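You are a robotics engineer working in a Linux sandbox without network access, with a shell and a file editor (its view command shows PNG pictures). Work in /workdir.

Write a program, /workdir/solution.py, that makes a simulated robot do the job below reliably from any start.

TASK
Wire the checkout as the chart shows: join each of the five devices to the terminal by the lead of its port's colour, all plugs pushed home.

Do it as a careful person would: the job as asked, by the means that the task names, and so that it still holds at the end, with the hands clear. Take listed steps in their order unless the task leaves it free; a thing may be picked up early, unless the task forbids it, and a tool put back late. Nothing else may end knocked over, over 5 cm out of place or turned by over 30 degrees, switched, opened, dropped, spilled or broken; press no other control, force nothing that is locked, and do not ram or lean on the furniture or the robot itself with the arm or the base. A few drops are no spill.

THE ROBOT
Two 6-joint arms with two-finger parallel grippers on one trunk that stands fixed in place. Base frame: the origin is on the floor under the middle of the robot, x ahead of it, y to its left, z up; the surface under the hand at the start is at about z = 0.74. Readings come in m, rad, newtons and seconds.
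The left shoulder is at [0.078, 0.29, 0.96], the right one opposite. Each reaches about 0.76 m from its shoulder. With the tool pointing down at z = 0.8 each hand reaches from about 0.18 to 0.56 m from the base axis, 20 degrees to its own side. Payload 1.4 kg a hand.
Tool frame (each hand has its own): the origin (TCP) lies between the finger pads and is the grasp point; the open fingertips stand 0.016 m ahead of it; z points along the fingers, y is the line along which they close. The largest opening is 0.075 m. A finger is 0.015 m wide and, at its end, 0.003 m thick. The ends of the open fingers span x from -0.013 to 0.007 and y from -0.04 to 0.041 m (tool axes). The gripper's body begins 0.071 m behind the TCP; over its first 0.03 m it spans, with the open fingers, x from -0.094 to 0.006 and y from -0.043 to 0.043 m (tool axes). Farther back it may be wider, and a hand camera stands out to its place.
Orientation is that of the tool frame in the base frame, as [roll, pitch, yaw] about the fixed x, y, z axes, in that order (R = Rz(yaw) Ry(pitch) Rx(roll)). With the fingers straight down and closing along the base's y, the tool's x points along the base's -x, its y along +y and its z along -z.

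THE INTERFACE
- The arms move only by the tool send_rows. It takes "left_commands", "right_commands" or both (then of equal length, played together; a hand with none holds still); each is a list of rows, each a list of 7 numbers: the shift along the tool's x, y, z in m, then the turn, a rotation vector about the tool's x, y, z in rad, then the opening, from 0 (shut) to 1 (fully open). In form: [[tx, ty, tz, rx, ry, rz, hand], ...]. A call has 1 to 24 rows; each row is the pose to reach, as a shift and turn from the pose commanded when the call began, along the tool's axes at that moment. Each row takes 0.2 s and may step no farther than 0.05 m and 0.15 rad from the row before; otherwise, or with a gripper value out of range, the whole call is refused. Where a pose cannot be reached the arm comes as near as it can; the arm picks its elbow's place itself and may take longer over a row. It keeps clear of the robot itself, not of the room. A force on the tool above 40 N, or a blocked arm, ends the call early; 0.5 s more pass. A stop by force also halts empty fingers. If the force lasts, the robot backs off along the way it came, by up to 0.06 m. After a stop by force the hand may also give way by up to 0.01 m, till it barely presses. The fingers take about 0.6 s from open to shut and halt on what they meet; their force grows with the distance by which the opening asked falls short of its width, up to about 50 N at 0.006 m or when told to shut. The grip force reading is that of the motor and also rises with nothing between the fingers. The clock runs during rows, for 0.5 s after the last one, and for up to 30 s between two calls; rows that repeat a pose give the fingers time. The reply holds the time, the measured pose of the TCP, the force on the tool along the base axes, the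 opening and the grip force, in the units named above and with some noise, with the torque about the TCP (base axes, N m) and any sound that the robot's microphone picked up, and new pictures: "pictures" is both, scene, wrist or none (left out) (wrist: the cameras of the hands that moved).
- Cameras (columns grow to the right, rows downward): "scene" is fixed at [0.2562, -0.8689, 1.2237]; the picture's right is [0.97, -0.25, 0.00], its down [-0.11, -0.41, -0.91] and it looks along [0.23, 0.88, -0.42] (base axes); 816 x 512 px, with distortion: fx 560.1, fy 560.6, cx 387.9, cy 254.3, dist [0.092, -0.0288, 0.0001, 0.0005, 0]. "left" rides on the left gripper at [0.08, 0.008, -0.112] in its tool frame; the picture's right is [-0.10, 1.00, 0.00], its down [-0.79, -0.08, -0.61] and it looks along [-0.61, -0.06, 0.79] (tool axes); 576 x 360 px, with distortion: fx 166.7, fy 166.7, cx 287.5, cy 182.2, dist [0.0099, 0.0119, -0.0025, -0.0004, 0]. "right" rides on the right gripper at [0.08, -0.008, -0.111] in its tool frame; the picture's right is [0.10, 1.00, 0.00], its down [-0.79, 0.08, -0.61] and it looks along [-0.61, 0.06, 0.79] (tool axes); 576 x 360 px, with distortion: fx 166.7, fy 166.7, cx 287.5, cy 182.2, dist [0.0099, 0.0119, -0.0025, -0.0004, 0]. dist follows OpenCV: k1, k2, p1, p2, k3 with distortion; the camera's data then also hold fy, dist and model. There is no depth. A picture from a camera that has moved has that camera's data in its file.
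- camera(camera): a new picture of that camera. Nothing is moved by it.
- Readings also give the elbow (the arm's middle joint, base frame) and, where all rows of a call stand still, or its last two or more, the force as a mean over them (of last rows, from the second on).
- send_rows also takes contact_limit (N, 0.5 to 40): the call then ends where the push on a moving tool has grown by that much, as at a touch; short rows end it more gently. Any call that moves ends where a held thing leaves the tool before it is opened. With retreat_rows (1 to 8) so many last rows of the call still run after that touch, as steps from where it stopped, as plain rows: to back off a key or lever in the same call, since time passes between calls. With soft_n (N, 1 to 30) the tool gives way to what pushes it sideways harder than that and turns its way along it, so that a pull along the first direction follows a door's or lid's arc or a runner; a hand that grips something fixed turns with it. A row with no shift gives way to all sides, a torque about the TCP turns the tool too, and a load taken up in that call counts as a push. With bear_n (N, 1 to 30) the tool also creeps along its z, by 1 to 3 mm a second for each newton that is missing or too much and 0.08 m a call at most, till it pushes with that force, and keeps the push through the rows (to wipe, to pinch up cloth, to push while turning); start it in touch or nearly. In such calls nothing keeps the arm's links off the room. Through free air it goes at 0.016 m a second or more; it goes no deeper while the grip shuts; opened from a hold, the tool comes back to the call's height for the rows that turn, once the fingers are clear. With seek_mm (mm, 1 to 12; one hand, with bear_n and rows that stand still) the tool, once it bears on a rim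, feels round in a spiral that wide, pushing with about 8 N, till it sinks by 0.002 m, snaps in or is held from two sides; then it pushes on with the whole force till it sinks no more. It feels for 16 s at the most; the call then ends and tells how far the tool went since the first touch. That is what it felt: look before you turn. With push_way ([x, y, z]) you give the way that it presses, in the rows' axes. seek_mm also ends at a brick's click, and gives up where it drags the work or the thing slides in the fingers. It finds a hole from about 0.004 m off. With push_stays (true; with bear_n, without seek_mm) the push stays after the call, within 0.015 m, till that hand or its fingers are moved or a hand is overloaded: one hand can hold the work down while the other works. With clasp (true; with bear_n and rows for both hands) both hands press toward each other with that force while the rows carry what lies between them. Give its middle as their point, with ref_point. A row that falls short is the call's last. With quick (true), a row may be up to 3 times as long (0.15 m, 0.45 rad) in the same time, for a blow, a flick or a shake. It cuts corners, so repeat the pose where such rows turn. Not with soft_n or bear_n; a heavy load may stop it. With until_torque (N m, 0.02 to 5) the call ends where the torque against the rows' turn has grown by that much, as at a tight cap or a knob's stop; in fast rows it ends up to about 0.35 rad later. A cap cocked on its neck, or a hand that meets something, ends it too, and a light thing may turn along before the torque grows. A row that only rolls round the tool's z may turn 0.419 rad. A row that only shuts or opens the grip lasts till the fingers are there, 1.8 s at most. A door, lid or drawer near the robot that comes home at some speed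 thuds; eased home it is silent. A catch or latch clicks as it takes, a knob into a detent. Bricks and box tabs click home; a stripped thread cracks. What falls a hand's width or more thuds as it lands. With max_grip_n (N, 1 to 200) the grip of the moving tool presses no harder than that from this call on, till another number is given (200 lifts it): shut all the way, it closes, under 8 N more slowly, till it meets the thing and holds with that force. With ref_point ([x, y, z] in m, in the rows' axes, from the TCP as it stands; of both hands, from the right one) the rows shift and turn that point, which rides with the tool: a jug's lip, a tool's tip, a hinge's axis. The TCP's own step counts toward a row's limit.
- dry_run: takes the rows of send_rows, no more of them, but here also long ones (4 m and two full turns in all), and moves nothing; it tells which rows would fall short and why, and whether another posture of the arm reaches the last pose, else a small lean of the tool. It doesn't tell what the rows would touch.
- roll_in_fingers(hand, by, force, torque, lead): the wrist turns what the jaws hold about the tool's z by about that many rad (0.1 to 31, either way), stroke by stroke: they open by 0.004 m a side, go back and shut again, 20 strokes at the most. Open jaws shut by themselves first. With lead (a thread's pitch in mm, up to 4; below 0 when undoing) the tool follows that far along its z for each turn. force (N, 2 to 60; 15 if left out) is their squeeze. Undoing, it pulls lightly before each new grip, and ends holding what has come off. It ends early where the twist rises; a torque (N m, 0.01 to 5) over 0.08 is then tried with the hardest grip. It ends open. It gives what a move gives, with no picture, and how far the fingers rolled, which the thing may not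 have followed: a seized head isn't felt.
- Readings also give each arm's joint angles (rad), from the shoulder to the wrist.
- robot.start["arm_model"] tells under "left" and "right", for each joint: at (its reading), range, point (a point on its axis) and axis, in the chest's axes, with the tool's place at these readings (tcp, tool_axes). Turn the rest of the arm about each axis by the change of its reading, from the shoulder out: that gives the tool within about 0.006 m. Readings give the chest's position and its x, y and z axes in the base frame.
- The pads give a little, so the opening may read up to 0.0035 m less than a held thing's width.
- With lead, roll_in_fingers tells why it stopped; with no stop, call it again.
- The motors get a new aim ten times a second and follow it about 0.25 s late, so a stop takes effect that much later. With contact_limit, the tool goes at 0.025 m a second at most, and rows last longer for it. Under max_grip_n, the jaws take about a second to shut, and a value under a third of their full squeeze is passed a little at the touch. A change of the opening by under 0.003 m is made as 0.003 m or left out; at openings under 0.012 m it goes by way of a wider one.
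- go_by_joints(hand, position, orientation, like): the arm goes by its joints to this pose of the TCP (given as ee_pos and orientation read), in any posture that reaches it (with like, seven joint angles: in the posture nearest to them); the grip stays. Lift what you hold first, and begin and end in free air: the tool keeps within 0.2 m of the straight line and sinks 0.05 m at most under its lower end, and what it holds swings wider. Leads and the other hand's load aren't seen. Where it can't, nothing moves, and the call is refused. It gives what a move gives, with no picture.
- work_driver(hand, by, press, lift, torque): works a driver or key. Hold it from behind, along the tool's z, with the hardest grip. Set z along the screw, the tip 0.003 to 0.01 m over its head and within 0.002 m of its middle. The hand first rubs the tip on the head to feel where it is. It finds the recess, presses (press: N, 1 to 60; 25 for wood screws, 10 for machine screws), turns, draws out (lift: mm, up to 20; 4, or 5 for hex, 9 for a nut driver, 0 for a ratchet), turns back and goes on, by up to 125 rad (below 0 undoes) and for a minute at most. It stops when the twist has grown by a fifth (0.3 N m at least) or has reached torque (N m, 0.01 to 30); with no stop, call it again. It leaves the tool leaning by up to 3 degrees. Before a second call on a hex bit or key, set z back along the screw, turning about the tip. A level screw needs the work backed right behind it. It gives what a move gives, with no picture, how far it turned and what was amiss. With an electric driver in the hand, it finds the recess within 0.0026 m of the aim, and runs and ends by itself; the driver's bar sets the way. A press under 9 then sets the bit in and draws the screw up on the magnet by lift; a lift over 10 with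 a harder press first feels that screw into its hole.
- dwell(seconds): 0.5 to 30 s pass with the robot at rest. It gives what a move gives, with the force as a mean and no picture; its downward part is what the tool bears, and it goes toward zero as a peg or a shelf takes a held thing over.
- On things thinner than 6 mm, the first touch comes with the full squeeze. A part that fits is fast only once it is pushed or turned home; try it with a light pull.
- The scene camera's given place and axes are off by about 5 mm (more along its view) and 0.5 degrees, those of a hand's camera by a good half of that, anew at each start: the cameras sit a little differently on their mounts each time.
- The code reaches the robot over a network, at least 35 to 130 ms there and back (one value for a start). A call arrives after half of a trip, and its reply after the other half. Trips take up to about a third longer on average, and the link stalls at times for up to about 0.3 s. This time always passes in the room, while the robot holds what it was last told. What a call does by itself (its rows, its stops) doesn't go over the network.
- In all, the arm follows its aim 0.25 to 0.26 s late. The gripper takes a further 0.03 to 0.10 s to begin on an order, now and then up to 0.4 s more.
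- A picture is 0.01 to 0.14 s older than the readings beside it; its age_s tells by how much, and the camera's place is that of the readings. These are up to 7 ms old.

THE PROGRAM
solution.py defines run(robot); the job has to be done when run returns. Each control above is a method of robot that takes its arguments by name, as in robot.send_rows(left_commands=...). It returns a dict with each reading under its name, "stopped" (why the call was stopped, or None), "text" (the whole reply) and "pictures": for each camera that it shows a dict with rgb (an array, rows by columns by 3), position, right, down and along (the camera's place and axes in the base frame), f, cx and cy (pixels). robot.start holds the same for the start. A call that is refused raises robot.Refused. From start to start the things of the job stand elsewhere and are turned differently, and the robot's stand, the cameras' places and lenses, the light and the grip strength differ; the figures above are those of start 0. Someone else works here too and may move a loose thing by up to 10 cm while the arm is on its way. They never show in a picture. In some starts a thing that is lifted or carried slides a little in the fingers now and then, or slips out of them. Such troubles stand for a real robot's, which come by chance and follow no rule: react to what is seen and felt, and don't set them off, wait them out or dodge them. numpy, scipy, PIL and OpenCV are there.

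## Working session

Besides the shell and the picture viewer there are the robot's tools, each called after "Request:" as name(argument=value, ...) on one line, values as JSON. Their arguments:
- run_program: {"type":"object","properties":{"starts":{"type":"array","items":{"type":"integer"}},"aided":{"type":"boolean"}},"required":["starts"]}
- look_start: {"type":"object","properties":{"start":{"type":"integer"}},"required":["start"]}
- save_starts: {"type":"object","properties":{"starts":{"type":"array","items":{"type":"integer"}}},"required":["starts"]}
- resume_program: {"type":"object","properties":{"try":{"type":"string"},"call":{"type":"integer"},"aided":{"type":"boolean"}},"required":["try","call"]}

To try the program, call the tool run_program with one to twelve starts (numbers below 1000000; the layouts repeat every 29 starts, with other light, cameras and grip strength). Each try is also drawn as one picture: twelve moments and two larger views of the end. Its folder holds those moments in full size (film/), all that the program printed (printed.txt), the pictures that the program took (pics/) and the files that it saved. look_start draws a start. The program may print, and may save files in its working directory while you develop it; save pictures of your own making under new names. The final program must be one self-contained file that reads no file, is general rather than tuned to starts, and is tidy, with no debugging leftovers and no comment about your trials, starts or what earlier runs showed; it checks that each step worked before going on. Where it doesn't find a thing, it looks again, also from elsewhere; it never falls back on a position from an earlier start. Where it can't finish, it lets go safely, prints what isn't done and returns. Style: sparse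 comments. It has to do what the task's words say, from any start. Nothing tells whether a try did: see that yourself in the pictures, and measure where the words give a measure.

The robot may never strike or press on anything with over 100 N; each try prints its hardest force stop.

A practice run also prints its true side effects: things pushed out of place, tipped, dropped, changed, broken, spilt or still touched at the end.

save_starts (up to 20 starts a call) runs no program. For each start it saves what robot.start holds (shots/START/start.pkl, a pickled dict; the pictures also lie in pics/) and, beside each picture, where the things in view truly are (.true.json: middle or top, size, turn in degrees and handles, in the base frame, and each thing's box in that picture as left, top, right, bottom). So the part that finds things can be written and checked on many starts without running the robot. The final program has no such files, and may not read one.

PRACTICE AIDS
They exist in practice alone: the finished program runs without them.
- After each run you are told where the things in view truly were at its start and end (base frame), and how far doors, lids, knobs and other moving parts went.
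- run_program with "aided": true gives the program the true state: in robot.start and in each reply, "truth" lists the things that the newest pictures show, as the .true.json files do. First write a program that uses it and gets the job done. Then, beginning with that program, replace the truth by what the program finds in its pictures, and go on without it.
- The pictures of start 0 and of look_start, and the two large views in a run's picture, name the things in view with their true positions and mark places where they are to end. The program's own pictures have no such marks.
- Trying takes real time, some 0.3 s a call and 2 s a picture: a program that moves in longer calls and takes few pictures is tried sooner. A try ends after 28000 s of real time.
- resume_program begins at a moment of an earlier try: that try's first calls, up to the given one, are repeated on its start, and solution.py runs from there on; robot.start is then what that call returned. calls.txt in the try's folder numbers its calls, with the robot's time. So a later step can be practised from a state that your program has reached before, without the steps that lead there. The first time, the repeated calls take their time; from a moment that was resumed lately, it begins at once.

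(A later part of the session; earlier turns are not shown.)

```bash
cd /workdir; ls; wc -l src/*; cat dev/mk.sh; cat dev/m.py; cat src/a_arm.py
```

```text
__pycache__
dev
pics
runs
shots
solution.py
src
src_022
src_024
src_026
src_old
start0
tmp
  291 src/a_arm.py
  339 src/b_view.py
  194 src/c_plug.py
  416 src/d_job.py
  314 src/e_plan.py
   61 src/z_dev.py
 1615 total
#!/bin/bash
cd /workdir; cat src/[a-e]_*.py src/z_dev.py $1 > solution.py; python3 -m py_compile solution.py
def main(job):
    job.work()
    for arm in job.arms: job.stow(arm)
"""Wire the checkout: plug each lead into the two ports of its colour.

The port plates serve as landmarks. Every wrist picture refines the place of the
row of ports and the errors of the arms, so that plug and port are measured in one frame.
"""
import cv2
import numpy as np
from scipy import ndimage, special
from scipy.spatial.transform import Rotation

UP = np.array([0.0, 0.0, 1.0])
TABLE = 0.74
PORT_Z = TABLE + 0.034
COLOURS = ("red", "blue", "green", "yellow", "white")
PLATE = (0.014, 0.012)
HOLE = {"red": (0.003, 0.003), "blue": (0.0062, 0.0046), "green": (0.0065, 0.0027),
        "yellow": (0.0065, 0.0027), "white": (0.0021, 0.0021)}
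LABEL = 0.018
# The room between the last port on the left and the wall.
WALL = 0.198
COUNTER_RGB = np.array([107.0, 130.0, 120.0])
GOOD_PLATE = (0.84, 0.68)

ROUND_PINS = ("red", "white")
# Half sizes of a plug's body, and the length of the metal in front of it.
BODY = np.array([0.0148, 0.0088, 0.0078])
ROUNDING = 0.002
# The height at which a lying plug's middle shows; its shaded underside does not.
LEVEL = TABLE + BODY[2] + 0.0013
PIN = {"red": 0.010, "blue": 0.014, "green": 0.010, "yellow": 0.010, "white": 0.015}
FULL_TINT = {"red": 0.5, "blue": 0.25, "green": 0.16, "yellow": 0.35, "white": 0.2}
# How far a plug may differ from where it is expected: shifts and turns in its own axes.
LYING = np.array([0.01, 0.01, 1e-5, 1e-3, 1e-3, 0.2])
GRIPPED = np.array([0.002, 0.004, 1e-5, 1e-3, 1e-3, 0.01])
CARRIED = np.array([0.0003, 0.0003, 0.0003, 1e-3, 1e-3, 1e-3])
ASKEW = np.array([0.004, 0.003, 0.003, 0.02, 0.2, 0.02])
SEATED = np.array([0.004, 0.001, 0.0005, 0.01, 0.01, 0.02])
CELL = 0.004

# The fingers' tilt, and how far behind a plug's middle they hold it to keep clear of the device.
PLUGGING = (((0.6, 0.0), (0.72, 0.0)), ((0.45, 0.006),), ((0.28, 0.014),))
OPEN = 0.032
HAND = np.array([(x, y * side, z) for side in (-1, 1) for x, y, z in (
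    (-0.011, 0.019, 0.016), (0.005, 0.019, 0.016), (-0.027, 0.022, -0.01), (-0.047, 0.025, -0.032),
    (-0.094, 0.043, -0.06))])
HEEL = np.array([-0.035, 0.0, -0.05])
DEVICE_TOP = TABLE + 0.085
CARRY_Z = PORT_Z + 0.026

JOINTS = [0, 1, 3, 4, 5, 6]
TRUNK_CORNER = np.array([0.16, 0.44, 0.84])
STIFFNESS = np.array([80.0, 80.0, 80.0, 10.0, 10.0, 10.0])
DRAG = np.array([0.004, 0.013, 0.009, 0.008, 0.005, 0.005])
# Expected errors of an arm: joint offsets, sag, play, and the camera's turn and shift on its mount.
ARM_MEAN = np.r_[np.zeros(7), 0.001, np.zeros(16)]
ARM_SPREAD = np.r_[[0.02] * 3, [0.05] * 3, 1e-4, 0.0005, 0.0005, 0.004, 0.01, 0.01,
                   [0.003] * 6, [0.004] * 3, [0.003] * 3]
SLACK = np.array([0.001, 0.001, 0.0015, 0.002, 0.003, 0.003])


class Trouble(Exception):
    """A step did not work."""


class Missed(Trouble):
    """A plug was not got hold of."""


class Stuck(Missed):
    """A plug cannot be got at where it lies."""


def turn(vector):
    return cv2.Rodrigues(np.asarray(vector, float))[0]


def turn_between(start, end):
    return Rotation.from_matrix(end @ start.T).as_rotvec()


def heading(yaw):
    return np.array([np.cos(yaw), np.sin(yaw), 0.0])


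def wrap(angle):
    return (angle + np.pi) % (2 * np.pi) - np.pi


def hand_axes(yaw, tilt):
    """Fingers down, leaning forward by tilt, with the camera behind them."""
    return turn(yaw * UP) @ turn([0, -tilt, 0]) @ np.diag([-1.0, 1.0, -1.0])


class Arm:
    def __init__(self, robot, name):
        self.robot, self.name = robot, name
        start = robot.start
        model = start["arm_model"][name]
        self.side = 1 if name == "left" else -1
        self.chest = np.array(start["chest position"])
        self.rest, self.limits, self.axes, self.pivots = (
            np.array(model[key], float)[JOINTS] for key in ("at", "range", "axis", "point"))
        self.axes /= np.linalg.norm(self.axes, axis=1, keepdims=True)
        self.tcp = np.array(model["tcp"])
        self.tool = Rotation.from_matrix(np.array(model["tool_axes"]).T).as_matrix()
        self.shoulder = self.chest + self.pivots[0]
        self.errors = ARM_MEAN.copy()
        self.slack, self.heard, self.cast = np.zeros(6), set(), COUNTER_RGB
        self.wall, self.stop, self.adrift = None, None, 0
        self.q, self.play = self.rest.copy(), np.zeros(6)
        self.read(start)
        self.command = self.q.copy()
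        self.grip = min(1.0, self.opening / 0.075)
        p, R = self.chain(self.q)[:2]
        picture = start["pictures"][name]
        axes = np.array([picture[key] for key in ("right", "down", "along")]).T
        self.mount = R.T @ (picture["position"] - p), Rotation.from_matrix(R.T @ axes).as_matrix()

    def chain(self, q):
        """The tool's place and axes, and the joints' axes and pivots."""
        R, t = np.eye(3), self.chest
        axes, pivots = np.empty((6, 3)), np.empty((6, 3))
        for j in range(6):
            axes[j], pivots[j] = R @ self.axes[j], R @ self.pivots[j] + t
            R = R @ turn(self.axes[j] * (q[j] - self.rest[j]))
            t = pivots[j] - R @ self.pivots[j]
        return R @ self.tcp + t, R @ self.tool, axes, pivots

    def jacobian(self, q, point):
        axes, pivots = self.chain(q)[2:]
        return np.vstack([np.cross(axes, point - pivots).T, axes.T])

    def solve(self, p, R, seed=None):
        """Joint angles for a pose, and by how much they miss it."""
        if seed is None:
            swing = -np.arctan2(*(p - 0.2 * R[:, 2] - self.shoulder)[1::-1])
            seed = [swing, 0.6, 1.8, 0.2, 1.57, wrap(swing + np.arctan2(-R[0, 1], R[1, 1]))]
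        q = np.array(seed, float)
        for _ in range(40):
            at, now, axes, pivots = self.chain(q)
            miss = np.r_[p - at, turn_between(now, R)]
            if np.abs(miss).max() < 1e-6:
                break
            J = np.vstack([np.cross(axes, at - pivots).T, axes.T])
            step = np.linalg.solve(J.T @ J + 1e-5 * np.eye(6), J.T @ miss)
            q = np.clip(q + step / max(1.0, np.abs(step).max() / 0.3), *self.limits.T)
        return q, np.linalg.norm(miss)

    def nearby(self, p, R, seed):
        """Joint angles for a pose, close to the given ones."""
        q, miss = self.solve(p, R, seed)
        if miss > 0.01 or q[2] < 0.4 or np.abs(q - seed).max() > 0.9:
            raise Trouble(f"the {self.name} arm cannot reach that far")
        return q

    def ease(self, p, R):
        """How far a pose is from the joints' limits, full stretch, the trunk and the wall; below 0 if out of reach."""
        if np.linalg.norm(p - 0.2 * R[:, 2] - self.shoulder) > 0.6:
            return -1.0
        q, miss = self.solve(p, R)
        gaps = []
        if self.wall is not None:
            normal, place = self.wall
            hand = p + np.vstack([HAND, self.mount[0]]) @ R.T
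            gaps = [place - (self.chain(q)[3][2:] @ normal).max() - 0.055, place - (hand @ normal).max() - 0.02]
        q = q - self.errors[:6]
        p, R = self.chain(q)[:2]
        for part, trunk, shoulder in ((self.mount[0], 0.033, 0.1), (HEEL, 0.07, 0.18)):
            point = p + R @ part
            gaps += [np.linalg.norm(np.maximum(np.abs(point) - TRUNK_CORNER, 0)) - trunk,
                     np.linalg.norm((point - self.shoulder)[:2]) - shoulder]
        return min((q - self.limits[:, 0]).min() - 0.06, (self.limits[:, 1] - q).min() - 0.06,
                   (q[2] - 0.6) / 2, 20 * min(gaps)) - 10 * miss

    def read(self, reply):
        name = self.name
        R = Rotation.from_euler("xyz", reply[name + "_orientation"]).as_matrix()
        q = self.solve(np.array(reply[name + "_ee_pos"]), R, np.array(reply[name + "_joint angles"])[JOINTS])[0]
        self.play = np.clip(self.play - (q - self.q) / 0.003, -1, 1)
        self.q = q
        self.opening = reply[name + "_opening"]
        self.force = np.array(reply[name + "_force"])
        p, R, axes, pivots = self.chain(q)
        links = [(pivots[1] + pivots[2]) / 2, (pivots[2] + pivots[3]) / 2, pivots[4], p - 0.11 * R[:, 2]]
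        weight = sum(np.sum(np.cross(centre - pivots, -load * UP) * axes, 1) * (np.arange(6) <= last)
                     for centre, load, last in zip(links, (14, 10, 8, 9), (1, 2, 3, 5)))
        self.terms = np.hstack([np.eye(6), np.diag(weight), np.diag(self.play)])

    def angles(self):
        return self.q + self.terms @ self.errors[:18] + self.slack

    def pose(self):
        return self.chain(self.angles())[:2]

    def camera(self, angles):
        p, R = self.chain(angles)[:2]
        axes = R @ self.mount[1] @ turn(self.errors[18:21])
        return p + R @ self.mount[0] + axes @ self.errors[21:], axes

    def send(self, commands, **options):
        """Play joint commands as rows."""
        p, R = self.chain(self.command)[:2]
        rows = []
        for q in commands:
            to, axes = self.chain(q)[:2]
            rows.append([float(x) for x in (*R.T @ (to - p), *R.T @ turn_between(R, axes), self.grip)])
        try:
            reply = self.robot.send_rows(**{self.name + "_commands": rows}, **options)
        except self.robot.Refused as refusal:
            raise Trouble(f"a move was refused: {refusal}")
        self.read(reply)
        self.command = np.array(commands[-1])
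        self.stop = reply["stopped"] or "out of reach" in reply["text"] and "a pose was out of reach"
        if self.stop:
            self.command, self.adrift = self.q.copy(), 2
        self.heard |= {sound for sound in ("snap", "pop") if sound in reply["text"].partition("heard")[2]}
        return reply

    def move(self, p, R, step=0.035):
        """Go along a straight line."""
        q = self.angles()
        lag = np.clip(self.command - self.q, -0.03, 0.03) + self.q - q
        start, axes = self.pose()
        swing = turn_between(axes, R)
        count = int(max(np.linalg.norm(p - start) / step, np.linalg.norm(swing) / (3 * step))) + 1
        commands = []
        for share in np.arange(1, count + 1) / count:
            q = self.nearby(start + share * (p - start), turn(share * swing) @ axes, q)
            commands.append(q + lag)
        self.play_out(commands)
        # After a stop the commanded pose is known only roughly; in free air it lies just ahead of the arm.
        if self.adrift and count > 1:
            self.command, self.adrift = self.q - self.play * DRAG, self.adrift - 1

    def spaced(self, commands):
        """Commands with as many more between them as the rows' limits ask for."""
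        rows, last = [], self.command
        for q in commands:
            (a, A), (b, B) = self.chain(last)[:2], self.chain(q)[:2]
            parts = 1 + int(max(np.linalg.norm(b - a) / 0.042, np.linalg.norm(turn_between(A, B)) / 0.125,
                                np.abs(q - last).max() / 0.25))
            rows += [last + (q - last) * (i + 1) / parts for i in range(parts)]
            last = q
        return rows

    def play_out(self, commands, **options):
        rows = self.spaced(commands)
        for i in range(0, len(rows), 24):
            self.send(rows[i:i + 24], **options)
            if self.stop:
                raise Trouble(f"the {self.name} arm was stopped: {self.stop}")
        if not self.adrift and self.strain() > 0.035:
            self.relax()
            raise Trouble(f"the {self.name} arm fell short")

    def strain(self):
        return np.linalg.norm(self.chain(self.command)[0] - self.chain(self.q)[0])

    def relax(self):
        self.send(self.spaced([self.q])[:24])

    def shift(self, p, R, gain=0.85):
        """One small correction toward a pose."""
        q = self.angles()
        self.play_out([self.command + gain * (self.nearby(p, R, q) - q)])

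    def lower(self, p, R):
        """Come down to a pose or to a touch from just above, in steps that correct the drift. Gives the miss."""
        limit = self.force[2] + 8
        for gap in (0.02, 0.013, 0.007, 0.003, 0, 0, 0, 0, 0):
            miss = self.pose()[0] - p
            if np.linalg.norm(miss) < 0.002 or self.force[2] > limit or self.strain() > 0.022 and not self.adrift:
                break
            if miss[2] > gap or not gap:
                self.shift(p + gap * UP, R)
        return self.pose()[0] - p

    def pulse(self, point, force, travel=0.0):
        """Push at a point by the joints' springs. The force rises and falls again within one call."""
        lag = self.jacobian(self.angles(), point)[:3].T @ force / STIFFNESS
        low, high = (self.q + travel + share * lag for share in (2.5 / np.linalg.norm(force), 1))
        self.send(self.spaced([low, (low + high) / 2, high, high, high, (low + high) / 2, low])[:24])

    def set_grip(self, width, force=200):
        self.grip = width / 0.075
        self.play_out([self.q] * 3, max_grip_n=force)

    def picture(self):
        return View(self, self.send([self.command], pictures="wrist")["pictures"][self.name])
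```

```bash
cd /workdir; cat src/b_view.py
```

```text
def tint(rgb, colour):
    """How strongly white-balanced pixels show a colour; about 0 on the table and on dark things."""
    r, g, b = rgb[..., 0], rgb[..., 1], rgb[..., 2]
    if colour == "red":
        return np.minimum(r - 1.1 * g, r - 2.4 * g + 1.3 * b)
    if colour == "green":
        return g - 1.12 * np.maximum(1.1 * r, b)
    if colour == "blue":
        return b - 1.1 * np.maximum(r, g)
    if colour == "yellow":
        return np.minimum(np.minimum(r, g) - 1.3 * b, 4 * (g - 0.63 * r))
    return np.minimum(3 * (r - 0.83 * g), 3 * np.minimum(g, b) - 2 * r)


def colour_of(patch):
    rgb = patch.mean((0, 1))
    strength = [tint(rgb, colour) / (rgb.max() + 10) for colour in COLOURS[:4]]
    return COLOURS[int(np.argmax(strength))] if max(strength) > 0.12 else "white"


def peak(score):
    """Row, column and value of a map's inner maximum, to a fraction of a cell."""
    i, j = np.unravel_index(score.argmax(), score.shape)
    if not (0 < i < score.shape[0] - 1 and 0 < j < score.shape[1] - 1):
        return 0, 0, 0
    di, dj = (0.5 * (a - c) / (a - 2 * b + c - 1e-12) for a, b, c in (score[i - 1:i + 2, j], score[i, j - 1:j + 2]))
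    return i + di, j + dj, score[i, j]


class View:
    """A wrist picture, with the arm's state at that time and the landmarks measured in it."""

    def __init__(self, arm, picture):
        self.arm, self.q, self.terms, self.opening = arm, arm.q, arm.terms, arm.opening
        self.focal = np.array([picture["f"], picture.get("fy", picture["f"])])
        self.centre = np.array([picture["cx"], picture["cy"]])
        self.dist = np.array(picture.get("dist", np.zeros(5)), float)
        self.rgb = np.asarray(picture["rgb"], np.float32)
        self.slack = np.zeros(6)
        self.marks = []
        self.place()

    def place(self):
        angles = self.q + self.terms @ self.arm.errors[:18] + self.slack
        self.tcp, self.tool, self.axes, self.pivots = self.arm.chain(angles)
        self.eye, self.R = self.arm.camera(angles)

    def project(self, points):
        x = (points - self.eye) @ self.R
        a, b = (np.clip(x[..., i] / np.maximum(x[..., 2], 1e-3), -4, 4) for i in (0, 1))
        k1, k2, p1, p2, k3 = self.dist
        r2 = a * a + b * b
        near = np.minimum(r2, 4.5)
        gain = 1 + near * (k1 + near * (k2 + near * k3))
        return self.centre + self.focal * np.stack([a * gain + 2 * p1 * a * b + p2 * (r2 + 2 * a * a),
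                                                    b * gain + p1 * (r2 + 2 * b * b) + 2 * p2 * a * b], -1)

    def rays(self, pixels):
        flat = ((np.reshape(pixels, (-1, 1, 2)) - self.centre) / self.focal).astype(float)
        flat = cv2.undistortPoints(flat, np.eye(3), self.dist)[:, 0]
        return np.c_[flat, np.ones(len(flat))] @ self.R.T

    def on_level(self, pixels, z):
        rays = self.rays(pixels)
        return self.eye + rays * ((z - self.eye[2]) / np.minimum(rays[:, 2:], -1e-3))

    def sees(self, points):
        """Whether points are in the picture and clear of the gripper."""
        pixels = self.project(points)
        inside = np.all((pixels > 2) & (pixels < np.array(self.rgb.shape[1::-1]) - 3), -1)
        across, below = np.moveaxis(pixels - self.project(self.tcp + 0.016 * self.tool[:, 2]), -1, 0)
        across = across + 0.1 * self.arm.side * below
        hidden = (below > -8) & (np.abs(across) < 8 + 600 * self.opening + np.minimum(0.75 * below, 75))
        return inside & ~hidden

    def sample(self, points, image=None):
        pixels = self.project(points).astype(np.float32)
        return cv2.remap(self.rgb if image is None else image, pixels[..., 0], pixels[..., 1],
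                         cv2.INTER_LINEAR, borderMode=cv2.BORDER_REPLICATE)

    def balance(self, counter):
        """Give the counter, seen at these points, its usual colour, also where it is burnt out."""
        colours = self.sample(counter)[self.sees(counter)]
        colours = colours[colours.max(1) < 248]
        if len(colours) > 60:
            self.arm.cast = np.median(colours, 0)
        self.rgb[ndimage.grey_opening(self.rgb[..., 1], 41) > 248] = self.arm.cast
        self.rgb *= (COUNTER_RGB / self.arm.cast).astype(np.float32)

    def upright(self, middle, along, width, height, cell=0.0005):
        """Points of an upright patch, given its half sizes."""
        y, z = (np.arange(-round(half / cell), round(half / cell) + 1) * cell for half in (width, height))
        return middle + y[None, :, None] * along + z[:, None, None] * UP

    def grain(self, point, along):
        """The size of a pixel on an upright face at a point, sideways and upward."""
        here, *others = self.project(point + 0.001 * np.array([0 * UP, along, UP]))
        return 0.001 * np.linalg.norm(np.linalg.pinv((others - here).T), axis=1)

    def patches(self):
        """Coloured patches of a plate's size with a dull middle, as (colour, pixel, point at the ports' height)."""
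        found = []
        for colour in COLOURS[:4]:
            strength = tint(self.rgb, colour)
            mask = ndimage.gaussian_filter(strength / (self.rgb.max(2) + 15), 0.7) > 0.11
            for outline in cv2.findContours(mask.astype(np.uint8), cv2.RETR_EXTERNAL, cv2.CHAIN_APPROX_NONE)[0]:
                m = cv2.moments(outline)
                if m["m00"] < 20 or m["m00"] < 0.82 * cv2.contourArea(cv2.convexHull(outline)):
                    continue
                pixel = np.array([m["m10"], m["m01"]]) / m["m00"]
                point = self.on_level(pixel, PORT_Z)[0]
                area = 4 * np.prod(PLATE / self.grain(point, self.tool[:, 1]))
                x, y, w, h = cv2.boundingRect(outline)
                middle = cv2.getRectSubPix(strength, (1, 1), tuple(pixel))[0, 0]
                dull = middle < 0.8 * np.percentile(strength[y:y + h, x:x + w], 90)
                if dull and 0.25 < m["m00"] / area < 1.8 and np.linalg.norm(point - self.eye) < 0.7:
                    found.append((colour, pixel, point))
        return found

    def plate(self, middle, along, colour, reach):
        """Fit a blurred plate with its hole near a point. Gives its middle and the share of the patch explained."""
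        points = self.upright(middle, along, 0.017 + reach, 0.014 + reach)
        patch = self.sample(points)
        if colour != "white":
            patch = patch - 0.8 * patch.mean(2, keepdims=True)
        y, z = np.meshgrid(np.arange(-34, 35) * 0.0005, np.arange(-28, 29) * 0.0005)
        blur = 1.27 * self.grain(middle, along)

        def box(half):
            return np.prod([special.erf((x + h) / s) - special.erf((x - h) / s)
                            for x, h, s in zip((y, z), half, blur)], 0) / 4

        basis, mix = np.linalg.qr(np.stack([np.ones_like(y), box(PLATE), box(HOLE[colour])], -1).reshape(-1, 3))
        basis = basis.T.reshape(3, *y.shape).astype(np.float32)
        parts = np.array([[cv2.matchTemplate(channel, shape, cv2.TM_CCORR) for channel in cv2.split(patch)]
                          for shape in basis])
        total = cv2.matchTemplate((patch ** 2).sum(2), np.ones(y.shape, np.float32), cv2.TM_CCORR)
        i, j, score = peak((parts[1:] ** 2).sum((0, 1)) / (total - (parts[0] ** 2).sum(0) + 1e4))
        _, plate, hole = np.linalg.solve(mix, parts[:, :, int(i + 0.5), int(j + 0.5)])
        if plate @ hole > 0 or colour == "white" and plate.sum() < 0:
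            score = 0
        return middle + (j * 0.0005 - reach) * along + (i * 0.0005 - reach) * UP, score

    def label(self, middle, along, reach=0.0):
        return self.sample(self.upright(middle, along, 0.016 + reach, 0.008 + reach)).mean(2)


class Port:
    def __init__(self, colour):
        self.colour = colour
        self.label, self.label_grain = None, np.inf
        self.seen, self.pushes, self.filled = 0, 0, False


class Row:
    """The ports. Their line and places are fitted together with the errors of both arms."""

    def __init__(self, arms):
        self.arms, self.ports, self.views = arms, [], []
        self.yaw, self.distance, self.places = 0.0, 0.5, np.zeros(0)

    @property
    def inward(self):
        return heading(self.yaw)

    @property
    def along(self):
        return heading(self.yaw + np.pi / 2)

    def point(self, place, depth, z):
        return place * self.along + (self.distance - depth) * self.inward + z * UP

    def spot(self, point):
        """A point's place along the row and its depth in front of the ports."""
        return np.stack([point @ self.along, self.distance - point @ self.inward], -1)

    def place(self, port):
        return self.places[self.ports.index(port)]

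    def middle(self, port):
        return self.point(self.place(port), 0, PORT_Z)

    def of_colour(self, colour):
        return sorted((port for port in self.ports if port.colour == colour), key=self.place)

    def free(self, colour):
        return [port for port in self.of_colour(colour) if not port.filled]

    def seat(self, port):
        """The plug as it sits in a port when it is home."""
        return Plug(port.colour, self.middle(port) - BODY[0] * self.inward, turn(self.yaw * UP))

    def on_plate(self, view, pixels, colour):
        """Whether pixels look at a plate of that colour, or nearly."""
        rays = view.rays(pixels)
        hits = view.eye + rays * self.spot(view.eye)[1] / np.maximum(rays @ self.inward, 1e-3)[:, None]
        aside = np.min([np.abs(hits @ self.along - self.place(port)) for port in self.of_colour(colour)], 0)
        return (aside < PLATE[0] + 0.002) & (np.abs(hits[:, 2] - PORT_Z) < PLATE[1] + 0.003)

    def begin(self, view):
        """Start the row from the longest line of coloured patches in a view."""
        patches = view.patches()
        points = np.array([patch[2] for patch in patches])
        lines = [np.abs((points - a) @ np.cross(b - a, UP)) < 0.005 * np.linalg.norm(b - a)
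                 for a in points for b in points if np.linalg.norm(b - a) > 0.06]
        best = np.flatnonzero(max(lines, key=np.sum, default=[]))
        if len(best) < 4:
            return False
        normal = np.linalg.svd(points[best, :2] - points[best, :2].mean(0))[2][1]
        self.yaw = np.arctan2(*(normal * np.sign(normal @ (points[best[0]] - view.eye)[:2]))[::-1])
        self.distance = np.mean(points[best] @ self.inward)
        self.ports, self.places = [Port(patches[i][0]) for i in best], points[best] @ self.along
        self.views, view.marks = [view], [(port, 0.0, patches[i][1], 1.0) for port, i in zip(self.ports, best)]
        return True

    def discover(self, view):
        """Add the plates on the row's line that are not known yet."""
        for place in view.eye @ self.along + np.arange(-0.3, 0.3, 0.01):
            point = self.point(place, 0, PORT_Z)
            patch = view.upright(0 * UP, self.along, 0.008, 0.008, 0.004)
            if (np.any(np.abs(self.places - place) < 0.026) or not view.sees(point + 1.8 * patch).all()
                    or view.grain(point, self.along).max() > 0.0028):
                continue
            colour = colour_of(view.sample(point + patch))
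            middle, score = view.plate(point, self.along, colour, 0.007)
            if (score > GOOD_PLATE[colour == "white"] and abs(middle[2] - PORT_Z) < 0.004
                    and colour == colour_of(view.sample(middle + patch))):
                self.ports.append(Port(colour))
                self.places = np.r_[self.places, middle @ self.along]
                view.marks.append((self.ports[-1], 0.0, view.project(middle), 0.5))

    def prune(self):
        """Keep the two best attested ports of each colour. Tells whether all ten are there."""
        keep = [port for colour in COLOURS for port in sorted(self.of_colour(colour), key=lambda p: -p.seen)[:2]
                if port.seen > 1]
        self.places, self.ports = np.array([self.place(port) for port in keep]), keep
        for view in self.views:
            view.marks = [mark for mark in view.marks if mark[0] in keep and mark[3] < 1]
        return len(keep) == 2 * len(COLOURS)

    def match_roughly(self, view):
        """Pair patches with ports by the shift in the picture on which most of them agree."""
        pairs = [(port, pixel, pixel - view.project(self.middle(port)))
                 for colour, pixel, _ in view.patches() for port in self.of_colour(colour)]
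        pairs = [pair for pair in pairs if np.linalg.norm(pair[2]) < 50]
        groups = [[other for other in pairs if np.linalg.norm(other[2] - pair[2])
                   < 3 + 0.2 * np.linalg.norm(other[1] - pair[1])] for pair in pairs]
        best = max(groups, key=lambda g: len({p[0] for p in g}) - 0.02 * np.linalg.norm(g[0][2]), default=[])
        view.marks = [(port, 0.0, pixel, 1.0) for port, pixel, _ in best] if len(best) >= 3 else []

    def measure(self, view, reach):
        """Measure the free plates and the labels above all plates."""
        marks = []
        corners = np.array([y * self.along + z * UP for y in (-0.016, 0.016) for z in (-0.009, 0.009)])
        for port in self.ports:
            middle = self.middle(port)
            grain = view.grain(middle, self.along).max()
            if grain > 0.0036:
                continue
            above, clear = middle + LABEL * UP, view.sees(middle + LABEL * UP + corners).all()
            if port.label is not None and clear and grain < 0.0028:
                z, y, score = peak(cv2.matchTemplate(view.label(above, self.along, reach), port.label,
                                                     cv2.TM_CCOEFF_NORMED))
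                if score > 0.72:
                    found = above + (y * 0.0005 - reach) * self.along + (z * 0.0005 - reach) * UP
                    marks.append((port, LABEL, view.project(found), 0.3))
            if not port.filled and view.sees(middle + corners).all():
                found, score = view.plate(middle, self.along, port.colour, reach)
                if score > GOOD_PLATE[port.colour == "white"]:
                    port.seen += 1
                    marks.append((port, 0.0, view.project(found), 0.25 if score > 0.9 else 0.4))
                    if clear and grain < 0.9 * port.label_grain and np.linalg.norm(found - middle) < 0.001:
                        port.label, port.label_grain = view.label(found + LABEL * UP, self.along), grain
        view.marks = marks + [old for old in view.marks if old[3] >= 1 and all(old[0] is not new[0] for new in marks)]

    def register(self, view, rough=False):
        """Take a view into the fit. Tells whether it showed enough landmarks."""
        self.views.append(view)
        if rough:
            self.match_roughly(view)
            self.adjust(8)
        for reach in (0.007, 0.003):
            self.measure(view, reach)
            if len(view.marks) < 3 and reach > 0.005:
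                self.measure(view, 2 * reach)
            self.adjust(3 if rough else 1)
        view.arm.slack = view.slack
        view.balance(self.point(view.eye @ self.along + np.linspace(-0.25, 0.25, 40)[:, None, None],
                                np.linspace(0.01, 0.2, 20)[:, None], TABLE))
        return len({mark[0] for mark in view.marks}) >= 3

    def adjust(self, rounds=2):
        """Robust Gauss-Newton steps; each view has some slack of its own in the joints."""
        for _ in range(rounds):
            values = np.r_[self.arms[0].errors, self.arms[1].errors, self.yaw, self.distance, self.places]
            prior = np.r_[ARM_SPREAD, ARM_SPREAD, np.ones(len(values) - 48)] ** -2
            H = np.diag(prior)
            g = prior * np.r_[np.tile(ARM_MEAN, 2) - values[:48], np.zeros(len(values) - 48)]
            slacks = []
            for view in self.views:
                if not view.marks:
                    continue
                J, S, miss = self.linearise(view, len(values))
                own = SLACK ** -2
                inverse = np.linalg.inv(S.T @ S + np.diag(own))
                free, coupled = inverse @ (S.T @ miss - own * view.slack), inverse @ S.T @ J
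                H += J.T @ (J - S @ coupled)
                g += J.T @ (miss - S @ free)
                slacks.append((view, free, coupled))
            step = np.linalg.solve(H, g)
            values += step
            self.arms[0].errors, self.arms[1].errors = values[:24], values[24:48]
            self.yaw, self.distance, self.places = values[48], values[49], values[50:]
            for view, free, coupled in slacks:
                view.slack = view.slack + free - coupled @ step
            for view in self.views:
                view.place()

    def linearise(self, view, size):
        """A view's weighted misses and their slopes by the shared values and by its slack."""
        ports, height, pixels, spread = map(np.array, zip(*view.marks))
        index = np.array([self.ports.index(port) for port in ports])
        points = self.point(self.places[index, None], 0, PORT_Z + height[:, None])
        at = view.project(points)
        slope = (view.project(points[:, None] + 1e-5 * np.eye(3)) - at[:, None]).transpose(0, 2, 1) / 1e-5
        weight = 1 / np.hypot(spread, 0.4 * np.linalg.norm(pixels - at, axis=1))
        moves = np.zeros((len(index), size, 3))
        joints = -np.cross(view.axes, points[:, None] - view.pivots)
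        first = 24 * self.arms.index(view.arm)
        moves[:, first:first + 18] = view.terms.T @ joints
        moves[:, first + 18:first + 21] = -np.cross(view.R.T, (points - view.eye)[:, None])
        moves[:, first + 21:first + 24] = -view.R.T
        moves[:, 48], moves[:, 49] = np.cross(UP, points), self.inward
        moves[np.arange(len(index)), 50 + index] = self.along
        slope = slope * weight[:, None, None]
        return ((slope @ moves.transpose(0, 2, 1)).reshape(-1, size),
                (slope @ joints.transpose(0, 2, 1)).reshape(-1, 6), ((pixels - at) * weight[:, None]).ravel())
```

```bash
cd /workdir; cat src/c_plug.py
```

```text
class Plug:
    """A plug's body: its middle, and axes that point to the tip, to its left and up."""

    def __init__(self, colour, middle, axes, score=0.0):
        self.colour, self.middle, self.axes, self.score = colour, middle, axes, score

    @property
    def yaw(self):
        return np.arctan2(self.axes[1, 0], self.axes[0, 0])

    @property
    def tip(self):
        return self.middle + self.axes[:, 0] * (BODY[0] + PIN[self.colour])


def box_corners(half):
    return np.array([[x, y, z] for x in (-1, 1) for y in (-1, 1) for z in (-1, 1)]) * half


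def plug_shape(yaw, lean):
    """A lying plug as it shows on a millimetre map of the counter, for a line of sight with that lean."""
    shape = np.zeros((71, 71), np.uint8)
    boot = np.vstack([box_corners([0, half, half]) - [x, 0, 0] for x, half in ((0.015, 0.0042), (0.025, 0.0028))])
    for part in (box_corners(BODY), boot, box_corners([0.005, 0.0018, 0.0018]) - [0.029, 0, 0]):
        part = part @ turn(yaw * UP).T
        flat = (part[:, :2] + part[:, 2:] * lean) * 1000 + 35
        cv2.fillConvexPoly(shape, cv2.convexHull(np.int32(flat * 16)), 255, cv2.LINE_AA, 4)
    return cv2.GaussianBlur(shape.astype(np.float32), (0, 0), 1.2)


def colour_mask(view, colour):
    """From 0 to 1: how surely each pixel belongs to a lead of that colour."""
    rgb = cv2.GaussianBlur(view.rgb, (0, 0), 0.6)
    return np.clip(tint(rgb, colour) / (rgb.max(2) + 25) / FULL_TINT[colour], 0, 1).astype(np.float32)


def find_plugs(view, row, colour):
    """The plugs of a colour that lie on the counter in a view, best first."""
    x, y = np.meshgrid(*(np.arange(-340, 341) * 0.001 + centre for centre in view.eye[:2]))
    ground = np.dstack([x, y, np.full(x.shape, LEVEL)])
    chart = view.sample(ground, colour_mask(view, colour))
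    room = ndimage.gaussian_filter(ndimage.distance_transform_edt(chart > 0.5), 2)
    seated = [row.seat(port).middle for port in row.of_colour(colour) if port.filled]
    plugs = []
    for i, j in np.argwhere((room == ndimage.maximum_filter(room, 21)) & (room > 5) & (room < 18)):
        point = ground[i, j]
        lean = (point - view.eye)[:2] / (view.eye[2] - LEVEL)
        if min(i, j, 680 - i, 680 - j) < 48 or np.linalg.norm(lean) > 1.6 or not view.sees(point):
            continue
        if row.spot(point)[1] < 0.004 or any(
                np.linalg.norm(view.on_level(view.project(at), LEVEL)[0] - point) < 0.012 for at in seated):
            continue
        window = chart[i - 47:i + 48, j - 47:j + 48]
        score, (dj, di), yaw = max(
            (*cv2.minMaxLoc(cv2.matchTemplate(window, plug_shape(yaw, lean), cv2.TM_CCOEFF_NORMED))[1::2], yaw)
            for yaw in np.arange(-np.pi, np.pi, np.pi / 18))
        plug = Plug(colour, ground[i + di - 12, j + dj - 12], turn(yaw * UP), score)
        if score > 0.6:
            plug = fit_plug(view, row, plug, LYING)
            if plug.score > 0.55 and view.sees(plug.middle + box_corners(BODY) @ plug.axes.T).all():
                plug.score *= score
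                plugs.append(plug)
    plugs.sort(key=lambda plug: -plug.score)
    return [plug for i, plug in enumerate(plugs)
            if all(np.linalg.norm(plug.middle - other.middle) > 0.015 for other in plugs[:i])]


def outline_misses(view, row, plug, smooth, reach):
    """Points of the body's outline, their outward directions in the picture, and where the edge is found."""
    corners = plug.middle + box_corners(BODY - ROUNDING) @ plug.axes.T
    pixels = view.project(corners)
    hull = cv2.convexHull(pixels.astype(np.float32), returnPoints=False)[:, 0]
    points, normals = [], []
    for a, b in zip(hull, np.roll(hull, -1)):
        edge = pixels[b] - pixels[a]
        count = int(np.linalg.norm(edge) / 1.2)
        for share in (np.arange(count) + 0.5) / max(count, 1):
            points.append(corners[a] + share * (corners[b] - corners[a]))
            normals.append(np.array([edge[1], -edge[0]]) / np.linalg.norm(edge))
    points, normals = np.array(points), np.array(normals)
    slope = (view.project(points[:, None] + 1e-5 * np.eye(3)) - view.project(points)[:, None]) / 1e-5
    slope = np.einsum("nij,nj->ni", slope, normals)
    steps = np.arange(-reach - 1.5, reach + 1.6, 0.25)
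    offsets = ROUNDING * np.linalg.norm(slope, axis=1)[:, None] + steps
    at = (view.project(points)[:, None] + offsets[..., None] * normals[:, None]).astype(np.float32)
    across, middle = cv2.remap(smooth, at[..., 0], at[..., 1], cv2.INTER_CUBIC), len(steps) // 2
    inside = across[:, middle - 12:middle - 7].mean(1)
    contrast = inside - across[:, middle + 8:middle + 13].mean(1)
    if plug.colour != "white":
        contrast -= 0.8 * contrast.mean(1, keepdims=True)
    contrast /= np.linalg.norm(contrast, axis=1, keepdims=True) + 1e-6
    fall = -ndimage.gaussian_filter1d(np.einsum("nij,nj->ni", across, contrast), 2.5, order=1)
    top = fall[:, 6:-6].argmax(1) + 6
    before, height, after = (fall[np.arange(len(top)), top + k] for k in (-1, 0, 1))
    miss = steps[top] + 0.125 * (before - after) / np.minimum(before - 2 * height + after, -1e-6)
    clear = ~row.on_plate(view, at[:, middle], plug.colour)
    sharp = np.clip(height / max(np.percentile(height, 50), 1.0), 0, 1) * (height >= np.maximum(before, after))
    sharp *= tint(inside, plug.colour) > 0.2 * FULL_TINT[plug.colour] * (inside.max(1) + 25)
    return points[clear], slope[clear], miss[clear], (sharp * (sharp > 0.3))[clear]


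def fit_plug(view, row, plug, spread):
    """Fit the body's outline. Spread says how far it may shift and turn in its own axes; the score is the share met."""
    smooth = cv2.GaussianBlur(view.rgb, (0, 0), 0.5)
    fitted, change = plug, np.zeros(6)
    for reach in (4, 3, 2, 1.5, 1.5):
        points, slope, miss, sharp = outline_misses(view, row, fitted, smooth, reach)
        J = np.c_[slope @ plug.axes, np.cross(points - fitted.middle, slope) @ plug.axes]
        step = np.zeros(6)
        for _ in range(3):
            weight = (sharp / 0.5) ** 2 / (1 + ((miss - J @ step) / (0.3 * reach)) ** 2)
            step = np.linalg.solve((J.T * weight) @ J + np.diag(spread ** -2), J.T @ (weight * miss) - change / spread ** 2)
        change += step
        fitted = Plug(plug.colour, plug.middle + plug.axes @ change[:3], plug.axes @ turn(change[3:]),
                      np.sum((sharp > 0) & (np.abs(miss - J @ step) < 0.8)) / max(len(miss), 20))
    return fitted


def best_fit(view, row, plug, spread, shifts):
    return max((fit_plug(view, row, Plug(plug.colour, plug.middle + plug.axes @ shift, plug.axes), spread)
                for shift in shifts), key=lambda fitted: fitted.score)


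class Counter:
    """What was last seen in front of the row: the loose plugs, and a map of the leads and the free room."""

    def __init__(self, row):
        self.row = row
        self.plugs = {colour: [] for colour in COLOURS}
        places = np.arange(row.places.min() - 0.25, row.places.max() + 0.25, CELL)
        self.spots = np.dstack(np.meshgrid(places, np.arange(0, 0.33, CELL)))
        self.owner = np.full(self.spots.shape[:2], "", object)
        self.hints = dict.fromkeys(COLOURS, np.array([row.places.mean(), 0.12]))

    def missing(self, colour):
        return len(self.row.free(colour)) - len(self.plugs[colour])

    def update(self, view):
        reach = 1.3 * (view.eye[2] - TABLE)
        points = self.row.point(self.spots[..., :1], self.spots[..., 1:], TABLE + 0.003)
        seen = view.sees(points) & (np.linalg.norm((points - view.eye)[..., :2], axis=-1) < reach)
        rgb = view.sample(points, cv2.GaussianBlur(view.rgb, (0, 0), 1.0)) / COUNTER_RGB
        bare = (rgb.mean(-1) > 0.45) & (rgb[..., 1] > 0.87 * rgb.max(-1)) & (rgb.min(-1) > 0.85 * rgb.max(-1))
        self.owner[seen] = np.where(bare, "free", "other")[seen]
        for colour in COLOURS:
            self.owner[seen & (view.sample(points, colour_mask(view, colour)) > 0.4)] = colour
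            found = find_plugs(view, self.row, colour)
            old = [plug for plug in self.plugs[colour]
                   if all(np.linalg.norm(plug.middle - new.middle) > 0.02 for new in found)
                   and (np.linalg.norm((plug.middle - view.eye)[:2]) > 0.75 * reach
                        or not view.sees(plug.middle + 1.5 * box_corners(BODY)).all())]
            self.plugs[colour] = (found + old)[:len(self.row.free(colour))]

    def forget(self, colour, hint):
        """The lead has been moved, to about there."""
        self.plugs[colour].clear()
        self.owner[self.owner == colour] = "free"
        self.hints[colour] = hint

    def whereabouts(self, colour):
        cells = self.spots[(self.owner == colour) & (self.spots[..., 1] > 0.04)]
        spot = np.median(cells, 0) if len(cells) > 25 else self.hints[colour]
        return np.array([spot[0], np.clip(spot[1], 0.08, 0.19)])

    def strands(self, colour):
        """Spots and yaws where the bare cable lies in the open, the best ones to pinch first."""
        row, own, room = self.row, self.owner == colour, self.room(colour)
        cells, found = self.spots[own], []
        plugs = [row.spot(plug.middle) for plug in self.plugs[colour]]
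        seats = [[row.place(port), 0] for port in row.of_colour(colour) if port.filled]
        for spot, free in zip(cells[::2], room[own][::2]):
            near = cells[np.linalg.norm(cells - spot, axis=1) < 0.014]
            if len(near) < 5 or spot[1] < 0.05 or free < 0.012:
                continue
            (across, along), axes = np.linalg.eigh(np.cov(near.T))
            to_plug = min((np.linalg.norm(spot - plug) for plug in plugs), default=0.1)
            to_seat = min((np.linalg.norm(spot - seat) for seat in seats), default=0.2)
            if across < 0.3 * along and to_plug > 0.03 and to_seat > 0.09:
                cost = to_plug - to_seat - 3 * min(free, 0.03) - spot[1]
                found.append((cost, near.mean(0), row.yaw + np.arctan2(axes[0, 1], -axes[1, 1])))
        return [strand[1:] for strand in sorted(found, key=lambda strand: strand[0])]

    def room(self, colour):
        """For each cell, how far it is from anything but bare counter and the lead of that colour."""
        own = ndimage.binary_dilation(self.owner == colour, iterations=2)
        return CELL * ndimage.distance_transform_edt(own | (self.owner == "free"))

    def cover(self, colour, spots):
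        """Below 1 where the lead of that colour will lie once it is wired."""
        first, last = map(self.row.place, self.row.of_colour(colour))
        size = [(last - first) / 2 + 0.045, 0.18 - 0.2 * (last - first)]
        return np.linalg.norm((spots - [(first + last) / 2, 0]) / size, 3, axis=-1)
```

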